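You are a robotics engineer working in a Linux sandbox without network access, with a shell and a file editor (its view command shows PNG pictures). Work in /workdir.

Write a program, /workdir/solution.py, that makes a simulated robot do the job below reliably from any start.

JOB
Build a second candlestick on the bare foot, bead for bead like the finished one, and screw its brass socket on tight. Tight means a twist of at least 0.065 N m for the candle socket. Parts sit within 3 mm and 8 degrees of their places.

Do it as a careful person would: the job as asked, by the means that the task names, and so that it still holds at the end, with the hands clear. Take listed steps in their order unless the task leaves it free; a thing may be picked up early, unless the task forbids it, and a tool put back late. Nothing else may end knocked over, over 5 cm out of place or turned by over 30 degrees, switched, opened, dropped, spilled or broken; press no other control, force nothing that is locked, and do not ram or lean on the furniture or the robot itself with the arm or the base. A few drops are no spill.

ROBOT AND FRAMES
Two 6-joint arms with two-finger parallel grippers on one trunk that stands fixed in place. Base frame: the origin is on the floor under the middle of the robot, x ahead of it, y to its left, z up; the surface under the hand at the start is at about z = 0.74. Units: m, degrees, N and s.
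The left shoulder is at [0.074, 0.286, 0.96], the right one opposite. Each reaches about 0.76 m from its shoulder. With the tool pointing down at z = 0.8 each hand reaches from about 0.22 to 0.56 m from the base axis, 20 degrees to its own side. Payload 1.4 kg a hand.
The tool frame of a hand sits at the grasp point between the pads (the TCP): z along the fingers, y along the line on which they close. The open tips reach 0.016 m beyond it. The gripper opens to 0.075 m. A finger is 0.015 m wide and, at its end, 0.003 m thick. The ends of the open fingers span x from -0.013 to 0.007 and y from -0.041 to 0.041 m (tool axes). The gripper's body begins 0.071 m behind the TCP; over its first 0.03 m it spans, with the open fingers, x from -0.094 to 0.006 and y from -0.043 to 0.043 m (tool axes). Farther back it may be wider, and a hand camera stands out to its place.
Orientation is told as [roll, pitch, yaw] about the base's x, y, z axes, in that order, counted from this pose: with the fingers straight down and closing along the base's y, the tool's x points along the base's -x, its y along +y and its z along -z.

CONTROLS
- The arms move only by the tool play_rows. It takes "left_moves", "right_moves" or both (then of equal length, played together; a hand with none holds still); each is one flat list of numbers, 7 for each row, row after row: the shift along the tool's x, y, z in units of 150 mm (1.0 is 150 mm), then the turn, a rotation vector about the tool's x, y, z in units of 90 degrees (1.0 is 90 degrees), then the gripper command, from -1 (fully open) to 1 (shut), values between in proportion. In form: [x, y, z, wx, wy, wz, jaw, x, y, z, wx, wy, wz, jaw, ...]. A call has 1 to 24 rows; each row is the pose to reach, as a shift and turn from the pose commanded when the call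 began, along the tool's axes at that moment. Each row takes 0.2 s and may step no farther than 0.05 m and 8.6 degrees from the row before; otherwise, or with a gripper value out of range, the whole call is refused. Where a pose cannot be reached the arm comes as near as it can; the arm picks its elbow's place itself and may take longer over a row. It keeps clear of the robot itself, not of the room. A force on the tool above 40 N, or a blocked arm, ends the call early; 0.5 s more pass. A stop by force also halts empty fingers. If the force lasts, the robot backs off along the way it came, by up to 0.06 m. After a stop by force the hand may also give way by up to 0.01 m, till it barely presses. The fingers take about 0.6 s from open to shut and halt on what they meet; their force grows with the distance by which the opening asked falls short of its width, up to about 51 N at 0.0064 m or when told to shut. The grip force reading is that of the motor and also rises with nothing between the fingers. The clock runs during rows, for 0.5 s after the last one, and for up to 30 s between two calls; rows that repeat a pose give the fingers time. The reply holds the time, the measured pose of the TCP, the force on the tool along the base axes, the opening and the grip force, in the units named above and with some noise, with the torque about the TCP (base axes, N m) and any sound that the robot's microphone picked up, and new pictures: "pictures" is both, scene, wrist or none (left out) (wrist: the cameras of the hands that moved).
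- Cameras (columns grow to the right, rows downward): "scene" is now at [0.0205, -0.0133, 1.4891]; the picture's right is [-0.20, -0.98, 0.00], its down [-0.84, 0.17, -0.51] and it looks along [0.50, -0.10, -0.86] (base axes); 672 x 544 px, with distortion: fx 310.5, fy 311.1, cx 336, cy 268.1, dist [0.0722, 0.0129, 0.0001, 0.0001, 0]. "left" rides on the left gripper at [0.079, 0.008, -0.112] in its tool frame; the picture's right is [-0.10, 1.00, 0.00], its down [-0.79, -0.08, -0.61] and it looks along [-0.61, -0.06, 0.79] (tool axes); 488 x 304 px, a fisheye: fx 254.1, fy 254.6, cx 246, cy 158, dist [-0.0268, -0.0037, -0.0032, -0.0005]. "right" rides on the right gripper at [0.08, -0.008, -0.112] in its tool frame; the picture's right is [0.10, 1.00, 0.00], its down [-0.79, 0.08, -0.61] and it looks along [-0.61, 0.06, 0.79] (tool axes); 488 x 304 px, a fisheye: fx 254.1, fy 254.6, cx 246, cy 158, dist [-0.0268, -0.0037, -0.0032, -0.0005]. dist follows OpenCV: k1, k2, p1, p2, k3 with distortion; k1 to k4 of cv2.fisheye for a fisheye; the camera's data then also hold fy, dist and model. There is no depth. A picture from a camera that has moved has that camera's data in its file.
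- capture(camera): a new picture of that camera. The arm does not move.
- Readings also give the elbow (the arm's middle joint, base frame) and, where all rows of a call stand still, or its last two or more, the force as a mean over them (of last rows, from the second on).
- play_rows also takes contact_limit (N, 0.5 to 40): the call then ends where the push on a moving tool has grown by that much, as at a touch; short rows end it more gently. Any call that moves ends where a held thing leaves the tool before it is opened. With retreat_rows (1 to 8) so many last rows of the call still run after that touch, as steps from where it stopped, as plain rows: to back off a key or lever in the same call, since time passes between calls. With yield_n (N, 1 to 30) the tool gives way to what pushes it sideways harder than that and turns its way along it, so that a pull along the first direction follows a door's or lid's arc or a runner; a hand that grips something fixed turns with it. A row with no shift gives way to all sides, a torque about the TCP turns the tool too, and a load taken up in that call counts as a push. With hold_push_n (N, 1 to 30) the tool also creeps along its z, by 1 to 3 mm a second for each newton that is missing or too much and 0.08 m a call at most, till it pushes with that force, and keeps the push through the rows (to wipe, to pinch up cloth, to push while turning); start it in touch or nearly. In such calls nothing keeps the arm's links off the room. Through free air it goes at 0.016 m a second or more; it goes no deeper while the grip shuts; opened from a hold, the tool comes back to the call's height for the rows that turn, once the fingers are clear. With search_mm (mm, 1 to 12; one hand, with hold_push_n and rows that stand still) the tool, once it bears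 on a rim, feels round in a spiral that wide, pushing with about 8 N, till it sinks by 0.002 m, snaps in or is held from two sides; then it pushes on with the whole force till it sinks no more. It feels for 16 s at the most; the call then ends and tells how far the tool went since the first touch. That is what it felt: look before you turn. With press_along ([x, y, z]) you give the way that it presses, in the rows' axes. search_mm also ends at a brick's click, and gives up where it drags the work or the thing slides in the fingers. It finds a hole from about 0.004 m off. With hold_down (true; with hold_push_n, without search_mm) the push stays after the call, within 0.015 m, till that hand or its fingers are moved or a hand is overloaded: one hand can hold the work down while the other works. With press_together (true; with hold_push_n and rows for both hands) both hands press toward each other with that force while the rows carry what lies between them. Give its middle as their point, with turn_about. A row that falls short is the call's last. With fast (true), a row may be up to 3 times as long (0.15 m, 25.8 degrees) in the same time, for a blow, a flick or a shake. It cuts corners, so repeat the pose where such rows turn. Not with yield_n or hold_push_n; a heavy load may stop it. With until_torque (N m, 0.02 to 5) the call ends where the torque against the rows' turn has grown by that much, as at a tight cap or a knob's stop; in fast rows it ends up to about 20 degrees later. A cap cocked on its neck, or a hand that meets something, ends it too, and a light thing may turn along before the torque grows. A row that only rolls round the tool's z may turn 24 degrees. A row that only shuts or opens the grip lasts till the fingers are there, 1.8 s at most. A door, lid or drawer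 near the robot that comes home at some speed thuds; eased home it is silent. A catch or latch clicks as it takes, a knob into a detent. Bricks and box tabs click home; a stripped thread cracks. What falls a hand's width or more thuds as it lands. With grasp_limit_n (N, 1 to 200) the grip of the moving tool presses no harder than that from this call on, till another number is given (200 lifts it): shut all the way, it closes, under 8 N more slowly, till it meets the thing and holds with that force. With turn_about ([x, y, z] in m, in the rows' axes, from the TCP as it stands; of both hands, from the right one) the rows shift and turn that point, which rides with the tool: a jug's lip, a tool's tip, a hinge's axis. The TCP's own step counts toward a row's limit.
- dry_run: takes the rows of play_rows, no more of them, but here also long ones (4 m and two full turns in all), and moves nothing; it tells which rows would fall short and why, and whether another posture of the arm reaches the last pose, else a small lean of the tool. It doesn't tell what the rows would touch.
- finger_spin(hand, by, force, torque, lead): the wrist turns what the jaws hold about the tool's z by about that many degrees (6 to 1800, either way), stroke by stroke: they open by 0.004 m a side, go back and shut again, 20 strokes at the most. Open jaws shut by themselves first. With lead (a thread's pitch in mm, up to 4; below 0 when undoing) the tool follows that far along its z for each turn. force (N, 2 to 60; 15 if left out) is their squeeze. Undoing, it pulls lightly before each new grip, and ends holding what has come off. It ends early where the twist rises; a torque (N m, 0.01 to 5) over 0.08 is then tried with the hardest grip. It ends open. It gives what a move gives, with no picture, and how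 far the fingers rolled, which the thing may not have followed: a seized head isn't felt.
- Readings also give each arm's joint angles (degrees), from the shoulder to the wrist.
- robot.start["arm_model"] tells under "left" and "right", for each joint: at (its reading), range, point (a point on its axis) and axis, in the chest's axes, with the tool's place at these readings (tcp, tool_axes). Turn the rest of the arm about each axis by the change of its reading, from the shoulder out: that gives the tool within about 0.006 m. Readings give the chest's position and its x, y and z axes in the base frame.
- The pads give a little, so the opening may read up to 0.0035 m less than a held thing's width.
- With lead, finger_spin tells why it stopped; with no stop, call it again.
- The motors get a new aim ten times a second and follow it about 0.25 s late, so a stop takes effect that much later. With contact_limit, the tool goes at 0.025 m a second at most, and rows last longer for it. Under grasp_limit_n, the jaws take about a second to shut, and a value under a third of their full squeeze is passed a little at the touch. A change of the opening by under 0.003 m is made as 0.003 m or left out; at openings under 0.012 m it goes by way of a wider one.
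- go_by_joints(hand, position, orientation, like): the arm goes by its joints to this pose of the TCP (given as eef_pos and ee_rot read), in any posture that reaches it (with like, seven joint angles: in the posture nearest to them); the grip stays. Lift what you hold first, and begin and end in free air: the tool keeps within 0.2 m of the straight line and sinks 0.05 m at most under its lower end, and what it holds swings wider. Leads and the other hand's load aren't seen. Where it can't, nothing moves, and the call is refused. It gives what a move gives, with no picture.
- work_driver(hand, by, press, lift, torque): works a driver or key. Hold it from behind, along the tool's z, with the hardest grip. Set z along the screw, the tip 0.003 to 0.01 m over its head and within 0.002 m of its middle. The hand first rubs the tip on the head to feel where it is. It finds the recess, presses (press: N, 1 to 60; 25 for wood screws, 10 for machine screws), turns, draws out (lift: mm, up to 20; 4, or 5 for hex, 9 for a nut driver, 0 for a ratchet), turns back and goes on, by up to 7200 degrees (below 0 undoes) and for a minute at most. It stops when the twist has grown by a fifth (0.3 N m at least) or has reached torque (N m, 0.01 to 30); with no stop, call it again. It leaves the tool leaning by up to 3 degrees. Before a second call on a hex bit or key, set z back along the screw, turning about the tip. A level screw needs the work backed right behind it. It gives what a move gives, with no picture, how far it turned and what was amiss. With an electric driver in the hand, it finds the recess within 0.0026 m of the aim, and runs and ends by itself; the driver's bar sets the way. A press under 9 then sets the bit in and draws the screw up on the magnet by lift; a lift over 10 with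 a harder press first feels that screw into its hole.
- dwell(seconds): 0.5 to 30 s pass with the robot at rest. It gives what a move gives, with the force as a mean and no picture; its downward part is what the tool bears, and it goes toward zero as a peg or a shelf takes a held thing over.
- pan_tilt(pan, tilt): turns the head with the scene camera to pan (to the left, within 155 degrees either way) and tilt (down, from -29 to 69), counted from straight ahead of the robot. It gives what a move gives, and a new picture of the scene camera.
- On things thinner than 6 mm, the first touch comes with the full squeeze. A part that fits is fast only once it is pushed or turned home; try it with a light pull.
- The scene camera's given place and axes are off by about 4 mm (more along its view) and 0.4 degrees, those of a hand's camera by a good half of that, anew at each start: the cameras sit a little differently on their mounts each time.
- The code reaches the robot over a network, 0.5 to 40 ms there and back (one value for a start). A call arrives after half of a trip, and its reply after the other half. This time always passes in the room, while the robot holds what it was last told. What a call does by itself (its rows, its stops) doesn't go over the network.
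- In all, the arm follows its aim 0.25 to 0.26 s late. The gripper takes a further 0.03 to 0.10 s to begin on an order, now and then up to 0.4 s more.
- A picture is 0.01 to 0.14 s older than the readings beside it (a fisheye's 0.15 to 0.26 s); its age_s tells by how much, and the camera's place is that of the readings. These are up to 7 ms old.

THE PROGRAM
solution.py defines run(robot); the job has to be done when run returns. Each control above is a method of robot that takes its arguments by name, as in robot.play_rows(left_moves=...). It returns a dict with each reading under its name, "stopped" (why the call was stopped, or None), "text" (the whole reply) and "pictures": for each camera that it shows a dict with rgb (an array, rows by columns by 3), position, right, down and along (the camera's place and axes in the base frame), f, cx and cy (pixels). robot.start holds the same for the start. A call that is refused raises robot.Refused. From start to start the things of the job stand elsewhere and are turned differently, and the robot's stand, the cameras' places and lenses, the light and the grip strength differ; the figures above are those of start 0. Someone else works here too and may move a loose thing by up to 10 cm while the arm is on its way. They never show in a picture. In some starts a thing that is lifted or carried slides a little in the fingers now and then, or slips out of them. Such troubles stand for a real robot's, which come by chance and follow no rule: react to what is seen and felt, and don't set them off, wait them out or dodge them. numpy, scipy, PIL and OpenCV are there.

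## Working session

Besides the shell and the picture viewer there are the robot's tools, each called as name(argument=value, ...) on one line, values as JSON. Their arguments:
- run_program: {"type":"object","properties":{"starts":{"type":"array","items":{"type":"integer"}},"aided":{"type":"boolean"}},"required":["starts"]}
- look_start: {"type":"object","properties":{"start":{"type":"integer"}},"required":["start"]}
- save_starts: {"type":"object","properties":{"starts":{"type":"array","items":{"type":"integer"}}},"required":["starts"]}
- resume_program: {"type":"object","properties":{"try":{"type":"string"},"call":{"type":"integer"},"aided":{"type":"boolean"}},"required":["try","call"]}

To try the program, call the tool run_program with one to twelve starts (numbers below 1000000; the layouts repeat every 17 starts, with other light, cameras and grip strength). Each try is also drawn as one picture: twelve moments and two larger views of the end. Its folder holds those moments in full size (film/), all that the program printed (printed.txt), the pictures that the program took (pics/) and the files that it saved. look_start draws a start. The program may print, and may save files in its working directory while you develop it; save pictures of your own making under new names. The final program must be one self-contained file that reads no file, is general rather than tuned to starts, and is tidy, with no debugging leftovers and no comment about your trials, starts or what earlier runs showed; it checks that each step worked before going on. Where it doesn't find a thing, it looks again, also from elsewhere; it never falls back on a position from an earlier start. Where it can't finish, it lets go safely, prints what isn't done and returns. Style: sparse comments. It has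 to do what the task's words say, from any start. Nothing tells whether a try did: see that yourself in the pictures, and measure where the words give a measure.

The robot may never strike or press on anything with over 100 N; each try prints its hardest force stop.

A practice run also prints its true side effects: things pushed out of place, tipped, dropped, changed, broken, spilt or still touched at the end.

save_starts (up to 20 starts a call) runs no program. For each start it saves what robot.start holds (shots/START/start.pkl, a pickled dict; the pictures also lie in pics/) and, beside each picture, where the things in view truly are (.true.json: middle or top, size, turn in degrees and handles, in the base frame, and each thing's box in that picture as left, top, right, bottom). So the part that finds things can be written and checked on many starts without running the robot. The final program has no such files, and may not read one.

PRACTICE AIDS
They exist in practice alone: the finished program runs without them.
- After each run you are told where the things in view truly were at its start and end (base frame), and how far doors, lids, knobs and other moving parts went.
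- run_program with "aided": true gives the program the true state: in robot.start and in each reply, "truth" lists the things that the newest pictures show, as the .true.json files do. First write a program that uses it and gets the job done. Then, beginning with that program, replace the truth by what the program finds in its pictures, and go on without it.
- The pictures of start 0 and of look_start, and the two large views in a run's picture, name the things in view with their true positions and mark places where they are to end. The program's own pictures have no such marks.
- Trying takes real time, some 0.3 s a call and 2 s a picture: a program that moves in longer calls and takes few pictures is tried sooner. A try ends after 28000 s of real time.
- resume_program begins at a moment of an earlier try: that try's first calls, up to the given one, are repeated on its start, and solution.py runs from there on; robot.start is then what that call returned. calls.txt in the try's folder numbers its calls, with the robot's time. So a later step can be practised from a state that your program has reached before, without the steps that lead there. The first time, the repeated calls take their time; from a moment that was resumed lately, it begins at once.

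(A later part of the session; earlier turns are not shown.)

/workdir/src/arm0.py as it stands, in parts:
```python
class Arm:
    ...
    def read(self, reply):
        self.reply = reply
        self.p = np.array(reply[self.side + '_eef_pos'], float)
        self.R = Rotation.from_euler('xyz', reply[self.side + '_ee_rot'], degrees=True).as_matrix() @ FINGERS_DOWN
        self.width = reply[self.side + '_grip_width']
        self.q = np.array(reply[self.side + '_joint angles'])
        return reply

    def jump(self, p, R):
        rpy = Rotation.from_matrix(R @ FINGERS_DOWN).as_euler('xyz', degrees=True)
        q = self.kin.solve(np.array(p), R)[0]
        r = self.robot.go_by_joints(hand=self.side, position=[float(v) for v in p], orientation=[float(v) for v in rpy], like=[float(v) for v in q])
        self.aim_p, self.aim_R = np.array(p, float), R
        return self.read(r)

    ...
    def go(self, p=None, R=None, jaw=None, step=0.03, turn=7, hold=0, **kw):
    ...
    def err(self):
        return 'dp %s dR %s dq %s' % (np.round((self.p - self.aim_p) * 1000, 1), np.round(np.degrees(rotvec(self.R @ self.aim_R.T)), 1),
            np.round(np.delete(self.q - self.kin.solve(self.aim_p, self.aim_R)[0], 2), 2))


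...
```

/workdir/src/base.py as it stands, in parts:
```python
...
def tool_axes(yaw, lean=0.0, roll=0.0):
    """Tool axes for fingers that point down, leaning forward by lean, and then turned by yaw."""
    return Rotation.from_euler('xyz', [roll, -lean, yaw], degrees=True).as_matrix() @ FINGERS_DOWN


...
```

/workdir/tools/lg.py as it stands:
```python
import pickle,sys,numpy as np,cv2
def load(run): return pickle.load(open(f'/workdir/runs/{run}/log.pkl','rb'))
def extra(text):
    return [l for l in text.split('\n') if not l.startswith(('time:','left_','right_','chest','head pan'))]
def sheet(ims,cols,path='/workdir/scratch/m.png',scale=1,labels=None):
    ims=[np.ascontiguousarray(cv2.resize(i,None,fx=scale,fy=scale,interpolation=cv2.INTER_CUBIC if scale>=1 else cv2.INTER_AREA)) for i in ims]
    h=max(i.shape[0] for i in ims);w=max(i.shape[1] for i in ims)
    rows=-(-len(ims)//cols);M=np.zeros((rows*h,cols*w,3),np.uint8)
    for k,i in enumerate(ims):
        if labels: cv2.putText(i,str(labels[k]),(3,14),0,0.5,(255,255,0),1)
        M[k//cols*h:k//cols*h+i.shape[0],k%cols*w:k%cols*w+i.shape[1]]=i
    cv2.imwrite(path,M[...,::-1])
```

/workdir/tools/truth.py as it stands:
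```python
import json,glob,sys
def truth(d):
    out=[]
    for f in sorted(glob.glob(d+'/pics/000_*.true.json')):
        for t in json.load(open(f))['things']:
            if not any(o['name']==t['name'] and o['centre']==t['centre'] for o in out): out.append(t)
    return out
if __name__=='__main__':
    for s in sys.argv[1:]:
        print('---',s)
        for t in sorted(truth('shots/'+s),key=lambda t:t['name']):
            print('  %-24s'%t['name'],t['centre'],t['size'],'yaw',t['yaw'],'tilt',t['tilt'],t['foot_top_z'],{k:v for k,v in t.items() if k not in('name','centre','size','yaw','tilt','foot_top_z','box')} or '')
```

```bash
cd /workdir; cat >> tools/lg.py <<'E'
COL=[(200,0,0),(0,130,0),(0,0,220),(200,130,0),(160,0,160),(0,150,150),(0,0,0)]
def plot(series,title='',w=560,h=260,line=True,equal=False):
    im=np.full((h,w,3),255,np.uint8)
    X=np.concatenate([np.asarray(s[0],float) for s in series]);Y=np.concatenate([np.asarray(s[1],float) for s in series])
    x0,x1,y0,y1=X.min(),X.max()+1e-9,Y.min(),Y.max()+1e-9
    fx=lambda x:int(45+(x-x0)/(x1-x0)*(w-55)); fy=lambda y:int(h-20-(y-y0)/(y1-y0)*(h-40))
    def ticks(a,b):
        s=10**np.floor(np.log10((b-a)/4)); s*= 5 if (b-a)/s>20 else 2 if (b-a)/s>10 else 1
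        return np.arange(np.ceil(a/s),b/s)*s
    for t in ticks(x0,x1): cv2.line(im,(fx(t),15),(fx(t),h-20),(225,225,225)); cv2.putText(im,'%g'%t,(fx(t)-8,h-5),0,.35,(0,0,0))
    for t in ticks(y0,y1): cv2.line(im,(45,fy(t)),(w,fy(t)),(225,225,225)); cv2.putText(im,'%.3g'%t,(2,fy(t)+3),0,.35,(0,0,0))
    for k,(x,y) in enumerate(series):
        P=[(fx(a),fy(b)) for a,b in zip(x,y)]
        if line: cv2.polylines(im,[np.array(P)],False,COL[k%7],1,cv2.LINE_AA)
        for p in P: cv2.circle(im,p,2,COL[k%7],-1)
    cv2.putText(im,title,(50,12),0,.45,(0,0,0))
    return im
E
python3 - <<'E'
import sys; sys.path[:0]=['/workdir/tools','/workdir/src']
from lg import *
from base import *
ims=[]
D=[]
for run in ('006_start1','006_start2'):
    L=load(run)
    rows=[(kw['q'][-1],np.array(r['right_joint angles']),t) for n,kw,r,t in L if 'q' in kw]
    D.append((np.array([r[0] for r in rows]),np.array([r[1] for r in rows])))
for j in (0,1,3,4,5,6):
    ims.append(plot([(np.arange(105),(c[:105,j]-q[:105,j])) for c,q in D],f'cmd-q joint {j}',w=800))
sheet(ims,2)
np.set_printoptions(precision=2,suppress=True)
print((D[0][0]-D[0][1])[99:]);print(np.diff(D[0][0],axis=0)[104:])
E
```

```text
[[ 0.51  1.31  0.    0.75  1.06  1.12  0.61]
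 [ 0.49  1.31  0.    0.85  1.04  1.2   0.69]
 [ 0.49  1.31  0.    0.75  1.04  1.2   0.69]
 [ 0.49  1.21  0.    0.75  1.04  1.2   0.69]
 [ 0.39  1.21  0.    0.75  1.04  1.1   0.69]
 [ 0.39  1.21  0.    0.65  1.04  1.1   0.69]
 [-0.4  -1.61  0.   -1.28  0.03  0.49 -0.77]
 [-0.3  -1.61  0.   -1.08  0.03  0.49 -0.67]
 [-0.23 -0.52  0.    1.22 -1.94  0.2  -1.48]
 [-0.23 -0.52  0.    1.22 -1.24  0.2  -0.88]
 [-0.13 -1.89  0.    0.02  0.63 -1.44 -0.62]
 [-0.13 -1.89  0.    0.02  0.73 -1.14 -0.62]]
[[-1.09 -2.92  0.   -3.93 -1.31 -0.61 -2.75]
 [ 0.    0.    0.    0.    0.    0.    0.  ]
 [ 0.28  1.1   0.    3.2  -5.67 -0.39 -4.01]
 [ 0.    0.    0.    0.    0.    0.    0.  ]
 [ 0.   -1.47  0.   -1.1   2.08 -3.04 -0.04]
 [ 0.    0.    0.    0.    0.    0.    0.  ]]
```

View /workdir/scratch/m.png

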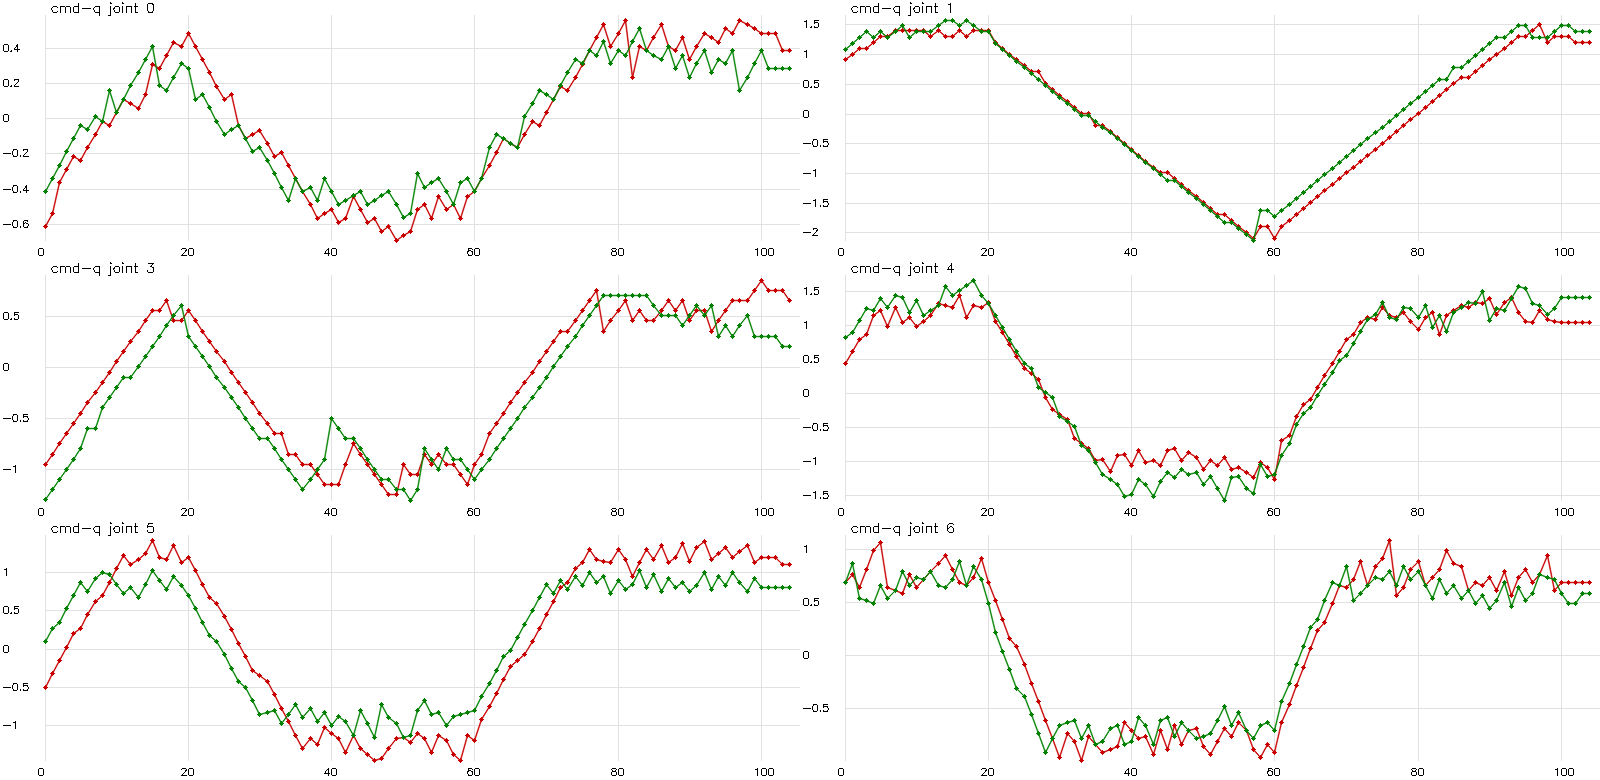

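```bash
cd /workdir
cat > scratch/e3.py <<'E'

def experiment(robot):
    L, R = Arm(robot, 'left'), Arm(robot, 'right')
    L.jump([0.22, 0.48, 1.0], tool_axes(30, 10))
    R.jump([0.30, -0.25, 0.97], tool_axes(10, 0))
    L.jump([0.30, 0.1, 1.06], tool_axes(-70, 45))
    L.go([0.30, 0.0, 1.06], tool_axes(-80, 50), hold=5); print(L.err(), L.reply['text'][-300:])
    for yaw in (0, 90, -90, 45):
        R.go([0.30, -0.25, 0.97], tool_axes(yaw, 0), hold=5); print(R.err())
        robot.capture(camera='left')
        if yaw in (0, 90): robot.capture(camera='scene')
    R.go([0.30, -0.25, 0.97], tool_axes(90, 0), jaw=1, hold=5); print(R.err())
    robot.capture(camera='left')
    L.go([0.30, -0.08, 1.0], tool_axes(-80, 50), hold=5); print(L.err(), L.reply['text'][-300:])
    robot.capture(camera='left')
    R.go([0.30, -0.22, 0.98], tool_axes(0, 0), jaw=0, hold=5); print(R.err())
    robot.capture(camera='left')
    R.go([0.30, -0.22, 0.98], tool_axes(-90, 0), jaw=0, hold=5); print(R.err())
    robot.capture(camera='left')
E
cat src/base.py src/arm0.py scratch/e3.py > solution.py
```

```text
(no output)
```

run_program(starts=[2], aided=true)

```text
start 2: the program ran to its end; ended at 29 s after 24 calls; force stops 0; side effects: none; picture: runs/007_start2/film.png
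truly, at the start (base frame, m): candlestick foot middle [0.589, 0.094, 0.834], turned -16.0 degrees; blue round bead middle [0.403, 0.119, 0.764], turned -103.0 degrees; brass spacer bead middle [0.396, 0.27, 0.755], turned 162.0 degrees; red bicone bead middle [0.499, -0.002, 0.762], turned 14.0 degrees; white disc bead middle [0.633, -0.002, 0.746], turned -108.0 degrees; green barrel bead middle [0.541, -0.24, 0.754], turned 163.0 degrees; brass spacer bead middle [0.398, 0.039, 0.755], turned 113.0 degrees; orange round bead middle [0.458, 0.274, 0.761], turned 119.0 degrees; candle socket middle [0.419, -0.077, 0.769], turned -94.0 degrees; black barrel bead middle [0.498, 0.154, 0.764], turned -88.0 degrees; finished candlestick middle [0.548, 0.245, 0.848], turned -88.0 degrees; purple round bead middle [0.447, -0.16, 0.764], turned -88.0 degrees; blue project board middle [0.501, 0.054, 0.745], turned -88.0 degrees
truly, at the end (base frame, m): candlestick foot middle [0.589, 0.094, 0.834], turned -16.0 degrees; blue round bead middle [0.403, 0.119, 0.764], turned -103.0 degrees; brass spacer bead middle [0.396, 0.27, 0.755], turned 162.0 degrees; red bicone bead middle [0.499, -0.002, 0.762], turned 14.0 degrees; white disc bead middle [0.633, -0.002, 0.746], turned -108.0 degrees; green barrel bead middle [0.541, -0.24, 0.754], turned 163.0 degrees; brass spacer bead middle [0.398, 0.039, 0.755], turned 113.0 degrees; candle socket middle [0.419, -0.077, 0.769], turned -94.0 degrees; purple round bead middle [0.447, -0.16, 0.764], turned -88.0 degrees; blue project board middle [0.501, 0.054, 0.745], turned -88.0 degrees; black barrel bead middle [0.498, 0.154, 0.764], turned -88.0 degrees; finished candlestick middle [0.548, 0.245, 0.848], turned -88.0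 degrees
dp [-2.6 10.5 -8.5] dR [2.  0.4 0.6] dq [-0.47 -0.96  1.69  1.17  0.96 -0.76] e: 0.1
right_joint angles: [11.4, 5.1, 0.0, 102.1, 73.5, 89.7, 0.7]
right_elbow: [0.1029, -0.2911, 1.2229]
left joints allow a turn about the tool's z of: [90.0, -150.0]
chest position: [-0.0, 0.0001, 0.9601]
chest axes: [[1.0, 0.0, 0.0], [0.0, 1.0, 0.0], [0.0, 0.0, 1.0]]
head pan, tilt: [5.9, 57.7]
dp [ 1.7  1.7 -1.8] dR [0.2 0.7 1.1] dq [ 0.24  1.12 -0.7   0.28 -0.3  -0.76]
dp [ 2.4  0.4 -1.4] dR [ 0.2  0.7 -1.3] dq [-0.47  1.27 -0.98  0.21 -0.4   0.83]
dp [4.8 5.7 0.4] dR [   0.8    0.5 -131.4] dq [  20.1    -3.27    2.61   -0.04   -0.4  -208.5 ]
dp [4.4 6.6 0.1] dR [ 0.  -0.8 93.8] dq [  5.16 -12.61  11.67   0.35  -0.4  -88.74]
dp [4.2 7.  0.1] dR [ 0.4 -0.6 48.9] dq [  0.53  -7.13   6.22   0.31  -0.4  -48.47]
dp [-2.9  3.8  4.7] dR [-0.1  0.2 -0.8] dq [-0.24 -0.99  0.01  1.27 -0.83 -0.64] .2
right_joint angles: [21.9, -10.2, 0.0, 116.1, 73.5, 89.6, -117.1]
right_elbow: [0.0351, -0.31, 1.2199]
left joints allow a turn about the tool's z of: [100.0, -140.0]
chest position: [-0.0, 0.0001, 0.9601]
chest axes: [[1.0, 0.0, 0.0], [0.0, 1.0, 0.0], [0.0, 0.0, 1.0]]
head pan, tilt: [5.9, 57.7]
dp [-25.6  -4.7  -2.6] dR [ 0.3 -1.  50.7] dq [  8.39  -7.26   7.86  -1.6   -0.3  -42.31]
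dp [-17.2  -4.4  -1.3] dR [-0.1 -1.  50.7] dq [  2.     3.23  -2.68  -1.45  -0.2  -48.8 ]
```

```bash
cd /workdir; python3 - <<'E'
import sys; sys.path[:0]=['/workdir/tools','/workdir/src']
from lg import *
from base import *
L=load('007_start2')
ims=[]
for i,(n,kw,r,t) in enumerate(L):
    if n=='capture' and kw['camera']=='left':
        p=r['pictures']['left']
        im=(255*(p['rgb']/255.)**0.55).astype(np.uint8)[::-1,::-1]
        ims.append(im[60:304,60:400])
print(L[-1][2].keys())
sheet([ims[i] for i in (0,1,2,5,6,7)],3,scale=1.8)
E
```

```text
dict_keys(['stopped', 'text', 'taken', 'truth', 'pictures'])
```

View /workdir/scratch/m.png

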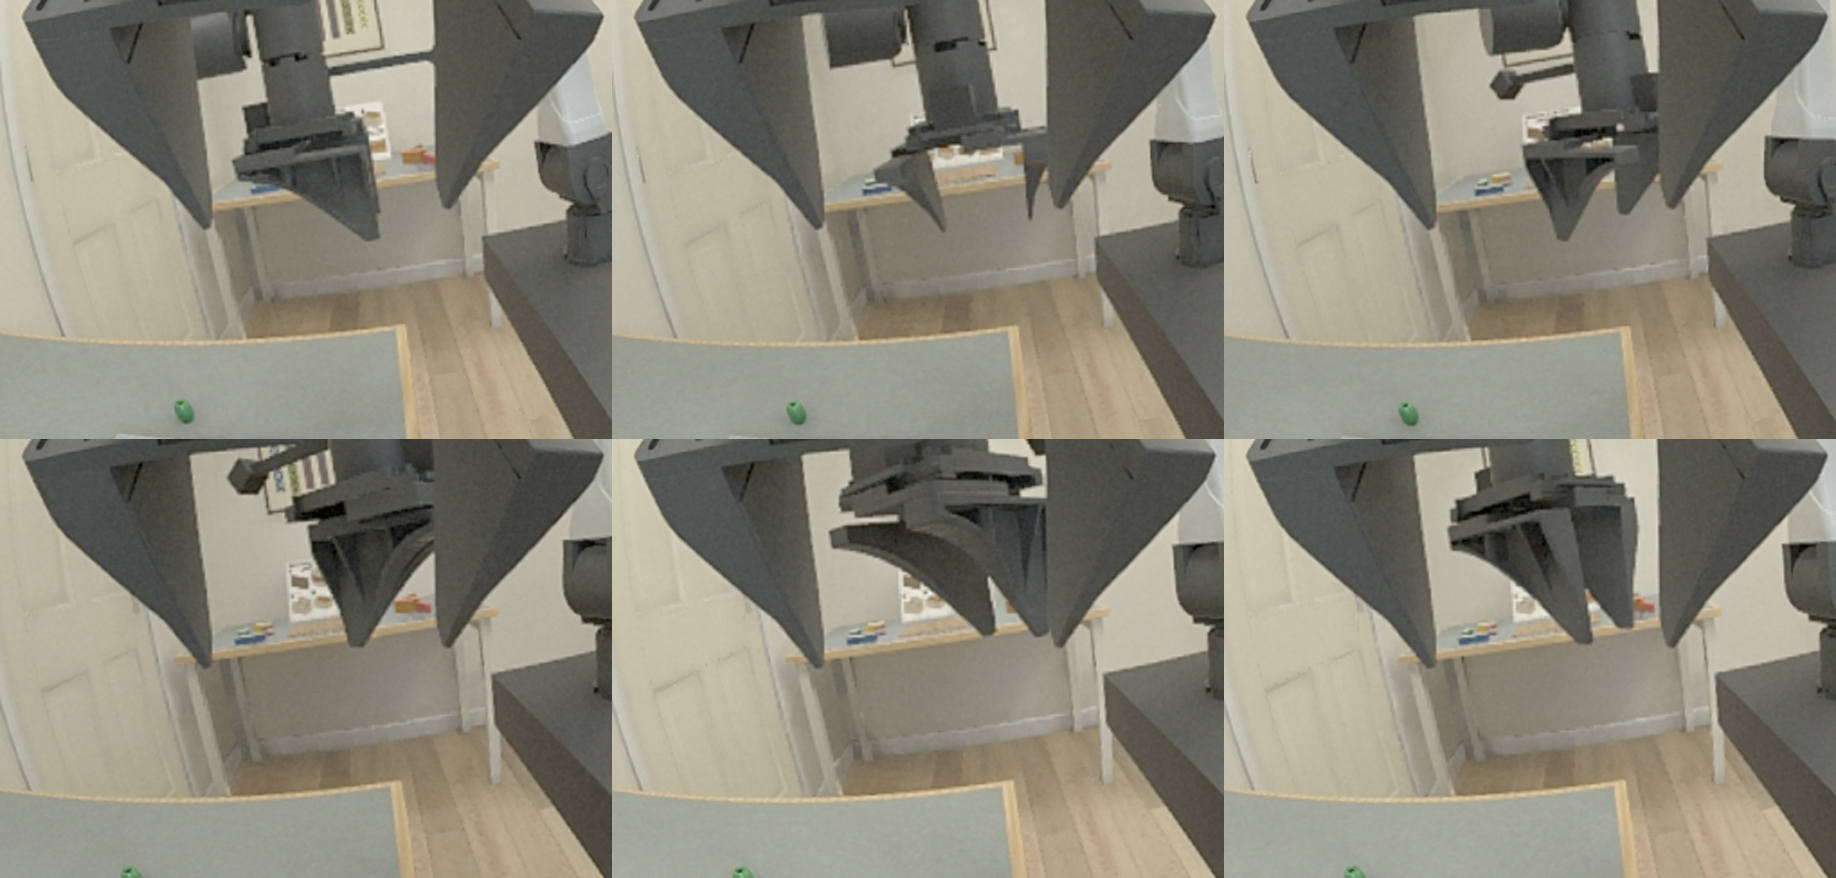

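```bash
cd /workdir; cat > src/camera.py <<'E'


class View:
    """One picture with its lens and its place (axes: right, down, along) in some frame."""

    def __init__(self, picture):
        self.rgb = np.asarray(picture['rgb'])
        self.focal = np.array([picture['f'], picture.get('fy', picture['f'])], float)
        self.centre = np.array([picture['cx'], picture['cy']], float)
        self.dist = np.array(picture['dist'], float)
        self.fisheye = picture['model'] == 'fisheye'
        self.p = np.array(picture['position'], float)
        axes = np.array([picture['right'], picture['down'], picture['along']], float).T
        self.R = Rotation.from_matrix(axes).as_matrix()

    def _bent(self, t):
        k, t2 = self.dist, t * t
        if self.fisheye:
            return t * (1 + t2 * (k[0] + t2 * (k[1] + t2 * (k[2] + t2 * k[3]))))
        return t * (1 + t2 * (k[0] + t2 * (k[1] + t2 * k[4])))

    def lens(self, c):
        """Pixels of points given in the camera's own axes."""
        r = np.maximum(np.hypot(c[..., 0], c[..., 1]), 1e-12)
        t = np.minimum(np.arctan2(r, c[..., 2]), 1.4) if self.fisheye else r / np.maximum(c[..., 2], 1e-3)
        return c[..., :2] * (self._bent(t) / r)[..., None] * self.focal + self.centre

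    def project(self, points):
        return self.lens((np.asarray(points, float) - self.p) @ self.R)

    def rays(self, pixels):
        d = (np.asarray(pixels, float) - self.centre) / self.focal
        r = np.maximum(np.hypot(d[..., 0], d[..., 1]), 1e-12)
        table = np.linspace(0, 1.4 if self.fisheye else 1.8, 600)
        t = np.interp(r, self._bent(table), table)
        t = t if self.fisheye else np.arctan(t)
        return np.concatenate([d * (np.sin(t) / r)[..., None], np.cos(t)[..., None]], -1) @ self.R.T

    def on_level(self, pixels, z):
        d = self.rays(pixels)
        return self.p + d * ((z - self.p[2]) / np.minimum(d[..., 2], -1e-3))[..., None]
E
cat > tools/dev.py <<'E'
import sys; sys.path[:0]=['/workdir/tools']
from lg import *
def src(*names):
    g={}
    exec(compile(''.join(open(f'/workdir/src/{n}.py').read() for n in names),'<src>','exec'),g)
    return g
np.set_printoptions(precision=4,suppress=True,linewidth=170)
def toolpose(r,side):
    from scipy.spatial.transform import Rotation
    return np.array(r[side+'_eef_pos']),Rotation.from_euler('xyz',r[side+'_ee_rot'],degrees=True).as_matrix()@np.diag([-1.,1,-1])
E
python3 - <<'E'
import sys; sys.path[:0]=['/workdir/tools']
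from dev import *
globals().update(src('base','camera'))
L=load('007_start2')
caps=[]
last=None
for i,(n,kw,r,t) in enumerate(L):
    if 'right_eef_pos' in r: last=r
    if n=='capture' and kw['camera']=='left': caps.append((View(r['pictures']['left']),toolpose(last,'right')))
ims=[]
for k,(ax,off) in ((0,(0,0)),(1,(1,-0.045)),(6,(0,0))):
    v,(p,R)=caps[k]
    if k==6: off=-0.02*np.sign((v.p-p)@R[:,1])*-1
    u=np.arange(-0.16,0.13,0.0005); w=np.arange(-0.24,0.05,0.0005)
    U,W=np.meshgrid(u,w)
    P=np.zeros(U.shape+(3,));P[...,ax]=U;P[...,1-ax]=off;P[...,2]=W
    px=v.project(p+P@R.T).astype(np.float32)
    im=cv2.remap((255*(v.rgb/255.)**0.55).astype(np.uint8),px[...,0],px[...,1],cv2.INTER_CUBIC)
    for g in np.arange(-0.24,0.13,0.02):
        x=int((g+0.16)/0.0005);y=int((g+0.24)/0.0005)
        c=(255,0,0) if abs(g)<1e-6 else (0,160,255)
        im[y:y+1,::3]=c; 
        if x>=0: im[::3,x:x+1]=c
        cv2.putText(im,'%d'%round(g*1000),(x,10),0,.33,(255,255,0));cv2.putText(im,'%d'%round(g*1000),(0,y),0,.33,(255,255,0))
    ims.append(im); print((v.p-p)@R)
sheet(ims,3)
E
```

```text
[ 0.0147  0.3946 -0.0987]
[-0.3948  0.0319 -0.0985]
[-0.2267  0.1732 -0.0358]
```

View /workdir/scratch/m.png

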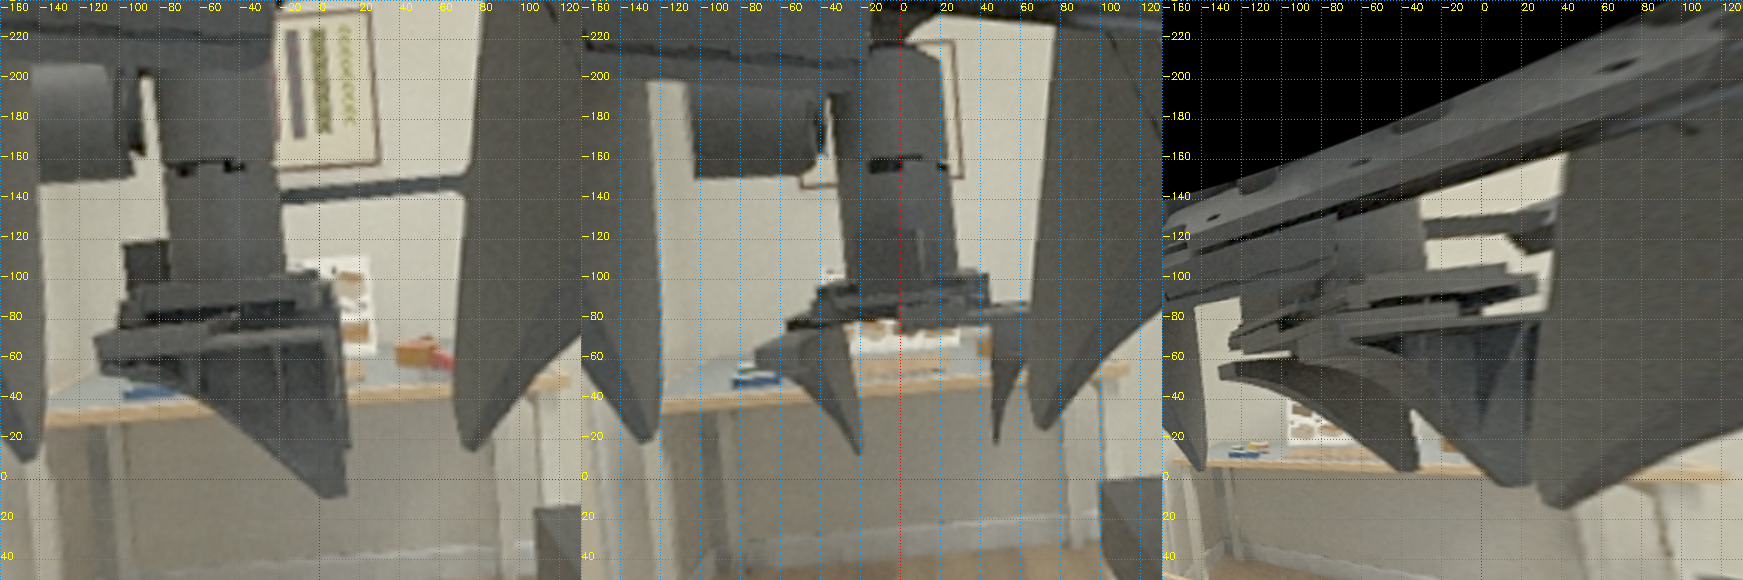

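```bash
cd /workdir; python3 - <<'E'
import sys,json,collections; sys.path[:0]=['/workdir/tools']
from dev import *
globals().update(src('base','camera'))
S=collections.defaultdict(list)
for s in list(range(17))+[17,18,29]:
    st=pickle.load(open(f'shots/{s}/start.pkl','rb'))
    for c in ('scene','left','right'):
        im=st['pictures'][c]['rgb']; hsv=cv2.cvtColor(im.astype(np.float32)/255,cv2.COLOR_RGB2HSV)
        for t in json.load(open(f'shots/{s}/pics/000_{c}.true.json'))['things']:
            if 'box' not in t: continue
            x0,y0,x1,y1=t['box']; w,h=x1-x0,y1-y0
            if min(w,h)<8 or max(w,h)>1.4*min(w,h) and 'bead' in t['name']: continue
            if 'candlestick' in t['name']: continue
            P=im[y0+h//5:y1-h//5+1,x0+w//5:x1-w//5+1].reshape(-1,3)
            m=np.median(P,0)
            S[t['name'],c=='scene'].append(cv2.cvtColor(m.astype(np.float32)[None,None]/255,cv2.COLOR_RGB2HSV)[0,0])
for k in sorted(S):
    a=np.array(S[k]); a[:,0]=np.where(a[:,0]>330,a[:,0]-360,a[:,0])
    print('%-22s %d n=%3d'%(k[0],k[1],len(a)),' '.join(np.array2string(np.percentile(a[:,i],[3,50,97]),precision=2) for i in range(3)))
L=load('004_start1')
v=View(L[3][2]['pictures']['scene'])
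im=v.rgb.copy()
for z,c in ((0.893,(255,0,0)),):
    for x in (0.1,0.15,0.2):
        P=v.project([[x,y,z] for y in np.linspace(-.4,.4,40)])
        cv2.polylines(im,[P.astype(np.int32)],False,c)
for x in (0.2,0.25):
    P=v.project([[x,y,.74] for y in np.linspace(-.4,.4,40)]);cv2.polylines(im,[P.astype(np.int32)],False,(0,255,0))
sheet([im,v.rgb],2,scale=1.3)
E
```

```text
black barrel bead      0 n= 31 [nan nan nan] [nan nan nan] [nan nan nan]
black barrel bead      1 n=  7 [120.   180.   194.96] [0.05 0.1  0.14] [0.15 0.18 0.19]
blue project board     0 n= 40 [184.83 195.5  203.49] [0.13 0.19 0.26] [0.39 0.45 0.56]
blue project board     1 n= 20 [143.91 191.63 202.25] [0.11 0.16 0.25] [0.39 0.43 0.51]
blue round bead        0 n= 36 [nan nan nan] [nan nan nan] [nan nan nan]
blue round bead        1 n= 18 [222.54 224.45 226.78] [0.46 0.54 0.61] [0.33 0.36 0.43]
brass spacer bead      0 n= 72 [38.23 42.26 48.67] [0.49 0.68 0.81] [0.23 0.48 0.74]
brass spacer bead      1 n= 35 [36.55 41.33 46.23] [0.51 0.6  0.75] [0.27 0.47 0.57]
candle socket          0 n= 34 [nan nan nan] [nan nan nan] [nan nan nan]
candle socket          1 n= 13 [35.87 39.56 40.98] [0.71 0.8  0.88] [0.42 0.46 0.63]
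green barrel bead      0 n= 35 [110.09 124.5  133.9 ] [0.37 0.49 0.54] [0.23 0.29 0.38]
green barrel bead      1 n=  8 [113.68 129.   138.6 ] [0.41 0.46 0.49] [0.21 0.28 0.34]
orange round bead      0 n= 33 [nan nan nan] [nan nan nan] [nan nan nan]
orange round bead      1 n= 15 [20.11 21.61 25.05] [0.59 0.7  0.75] [0.44 0.52 0.6 ]
purple round bead      0 n= 38 [266.28 275.4  285.  ] [0.38 0.44 0.48] [0.27 0.33 0.41]
purple round bead      1 n= 16 [267.52 276.58 285.52] [0.36 0.41 0.45] [0.29 0.34 0.38]
red bicone bead        0 n= 36 [2.1  4.31 5.38] [0.64 0.7  0.76] [0.33 0.42 0.51]
red bicone bead        1 n= 20 [1.03 3.64 6.24] [0.57 0.67 0.74] [0.33 0.43 0.49]
white disc bead        0 n= 39 [nan nan nan] [nan nan nan] [nan nan nan]
white disc bead        1 n= 19 [41.87 47.14 65.93] [0.08 0.14 0.19] [0.62 0.74 0.79]
numpy/_core/fromnumeric.py:3860: RuntimeWarning: Mean of empty slice.
  return _methods._mean(a, axis=axis, dtype=dtype,
numpy/_core/_methods.py:136: RuntimeWarning: invalid value encountered in divide
  ret = um.true_divide(
```

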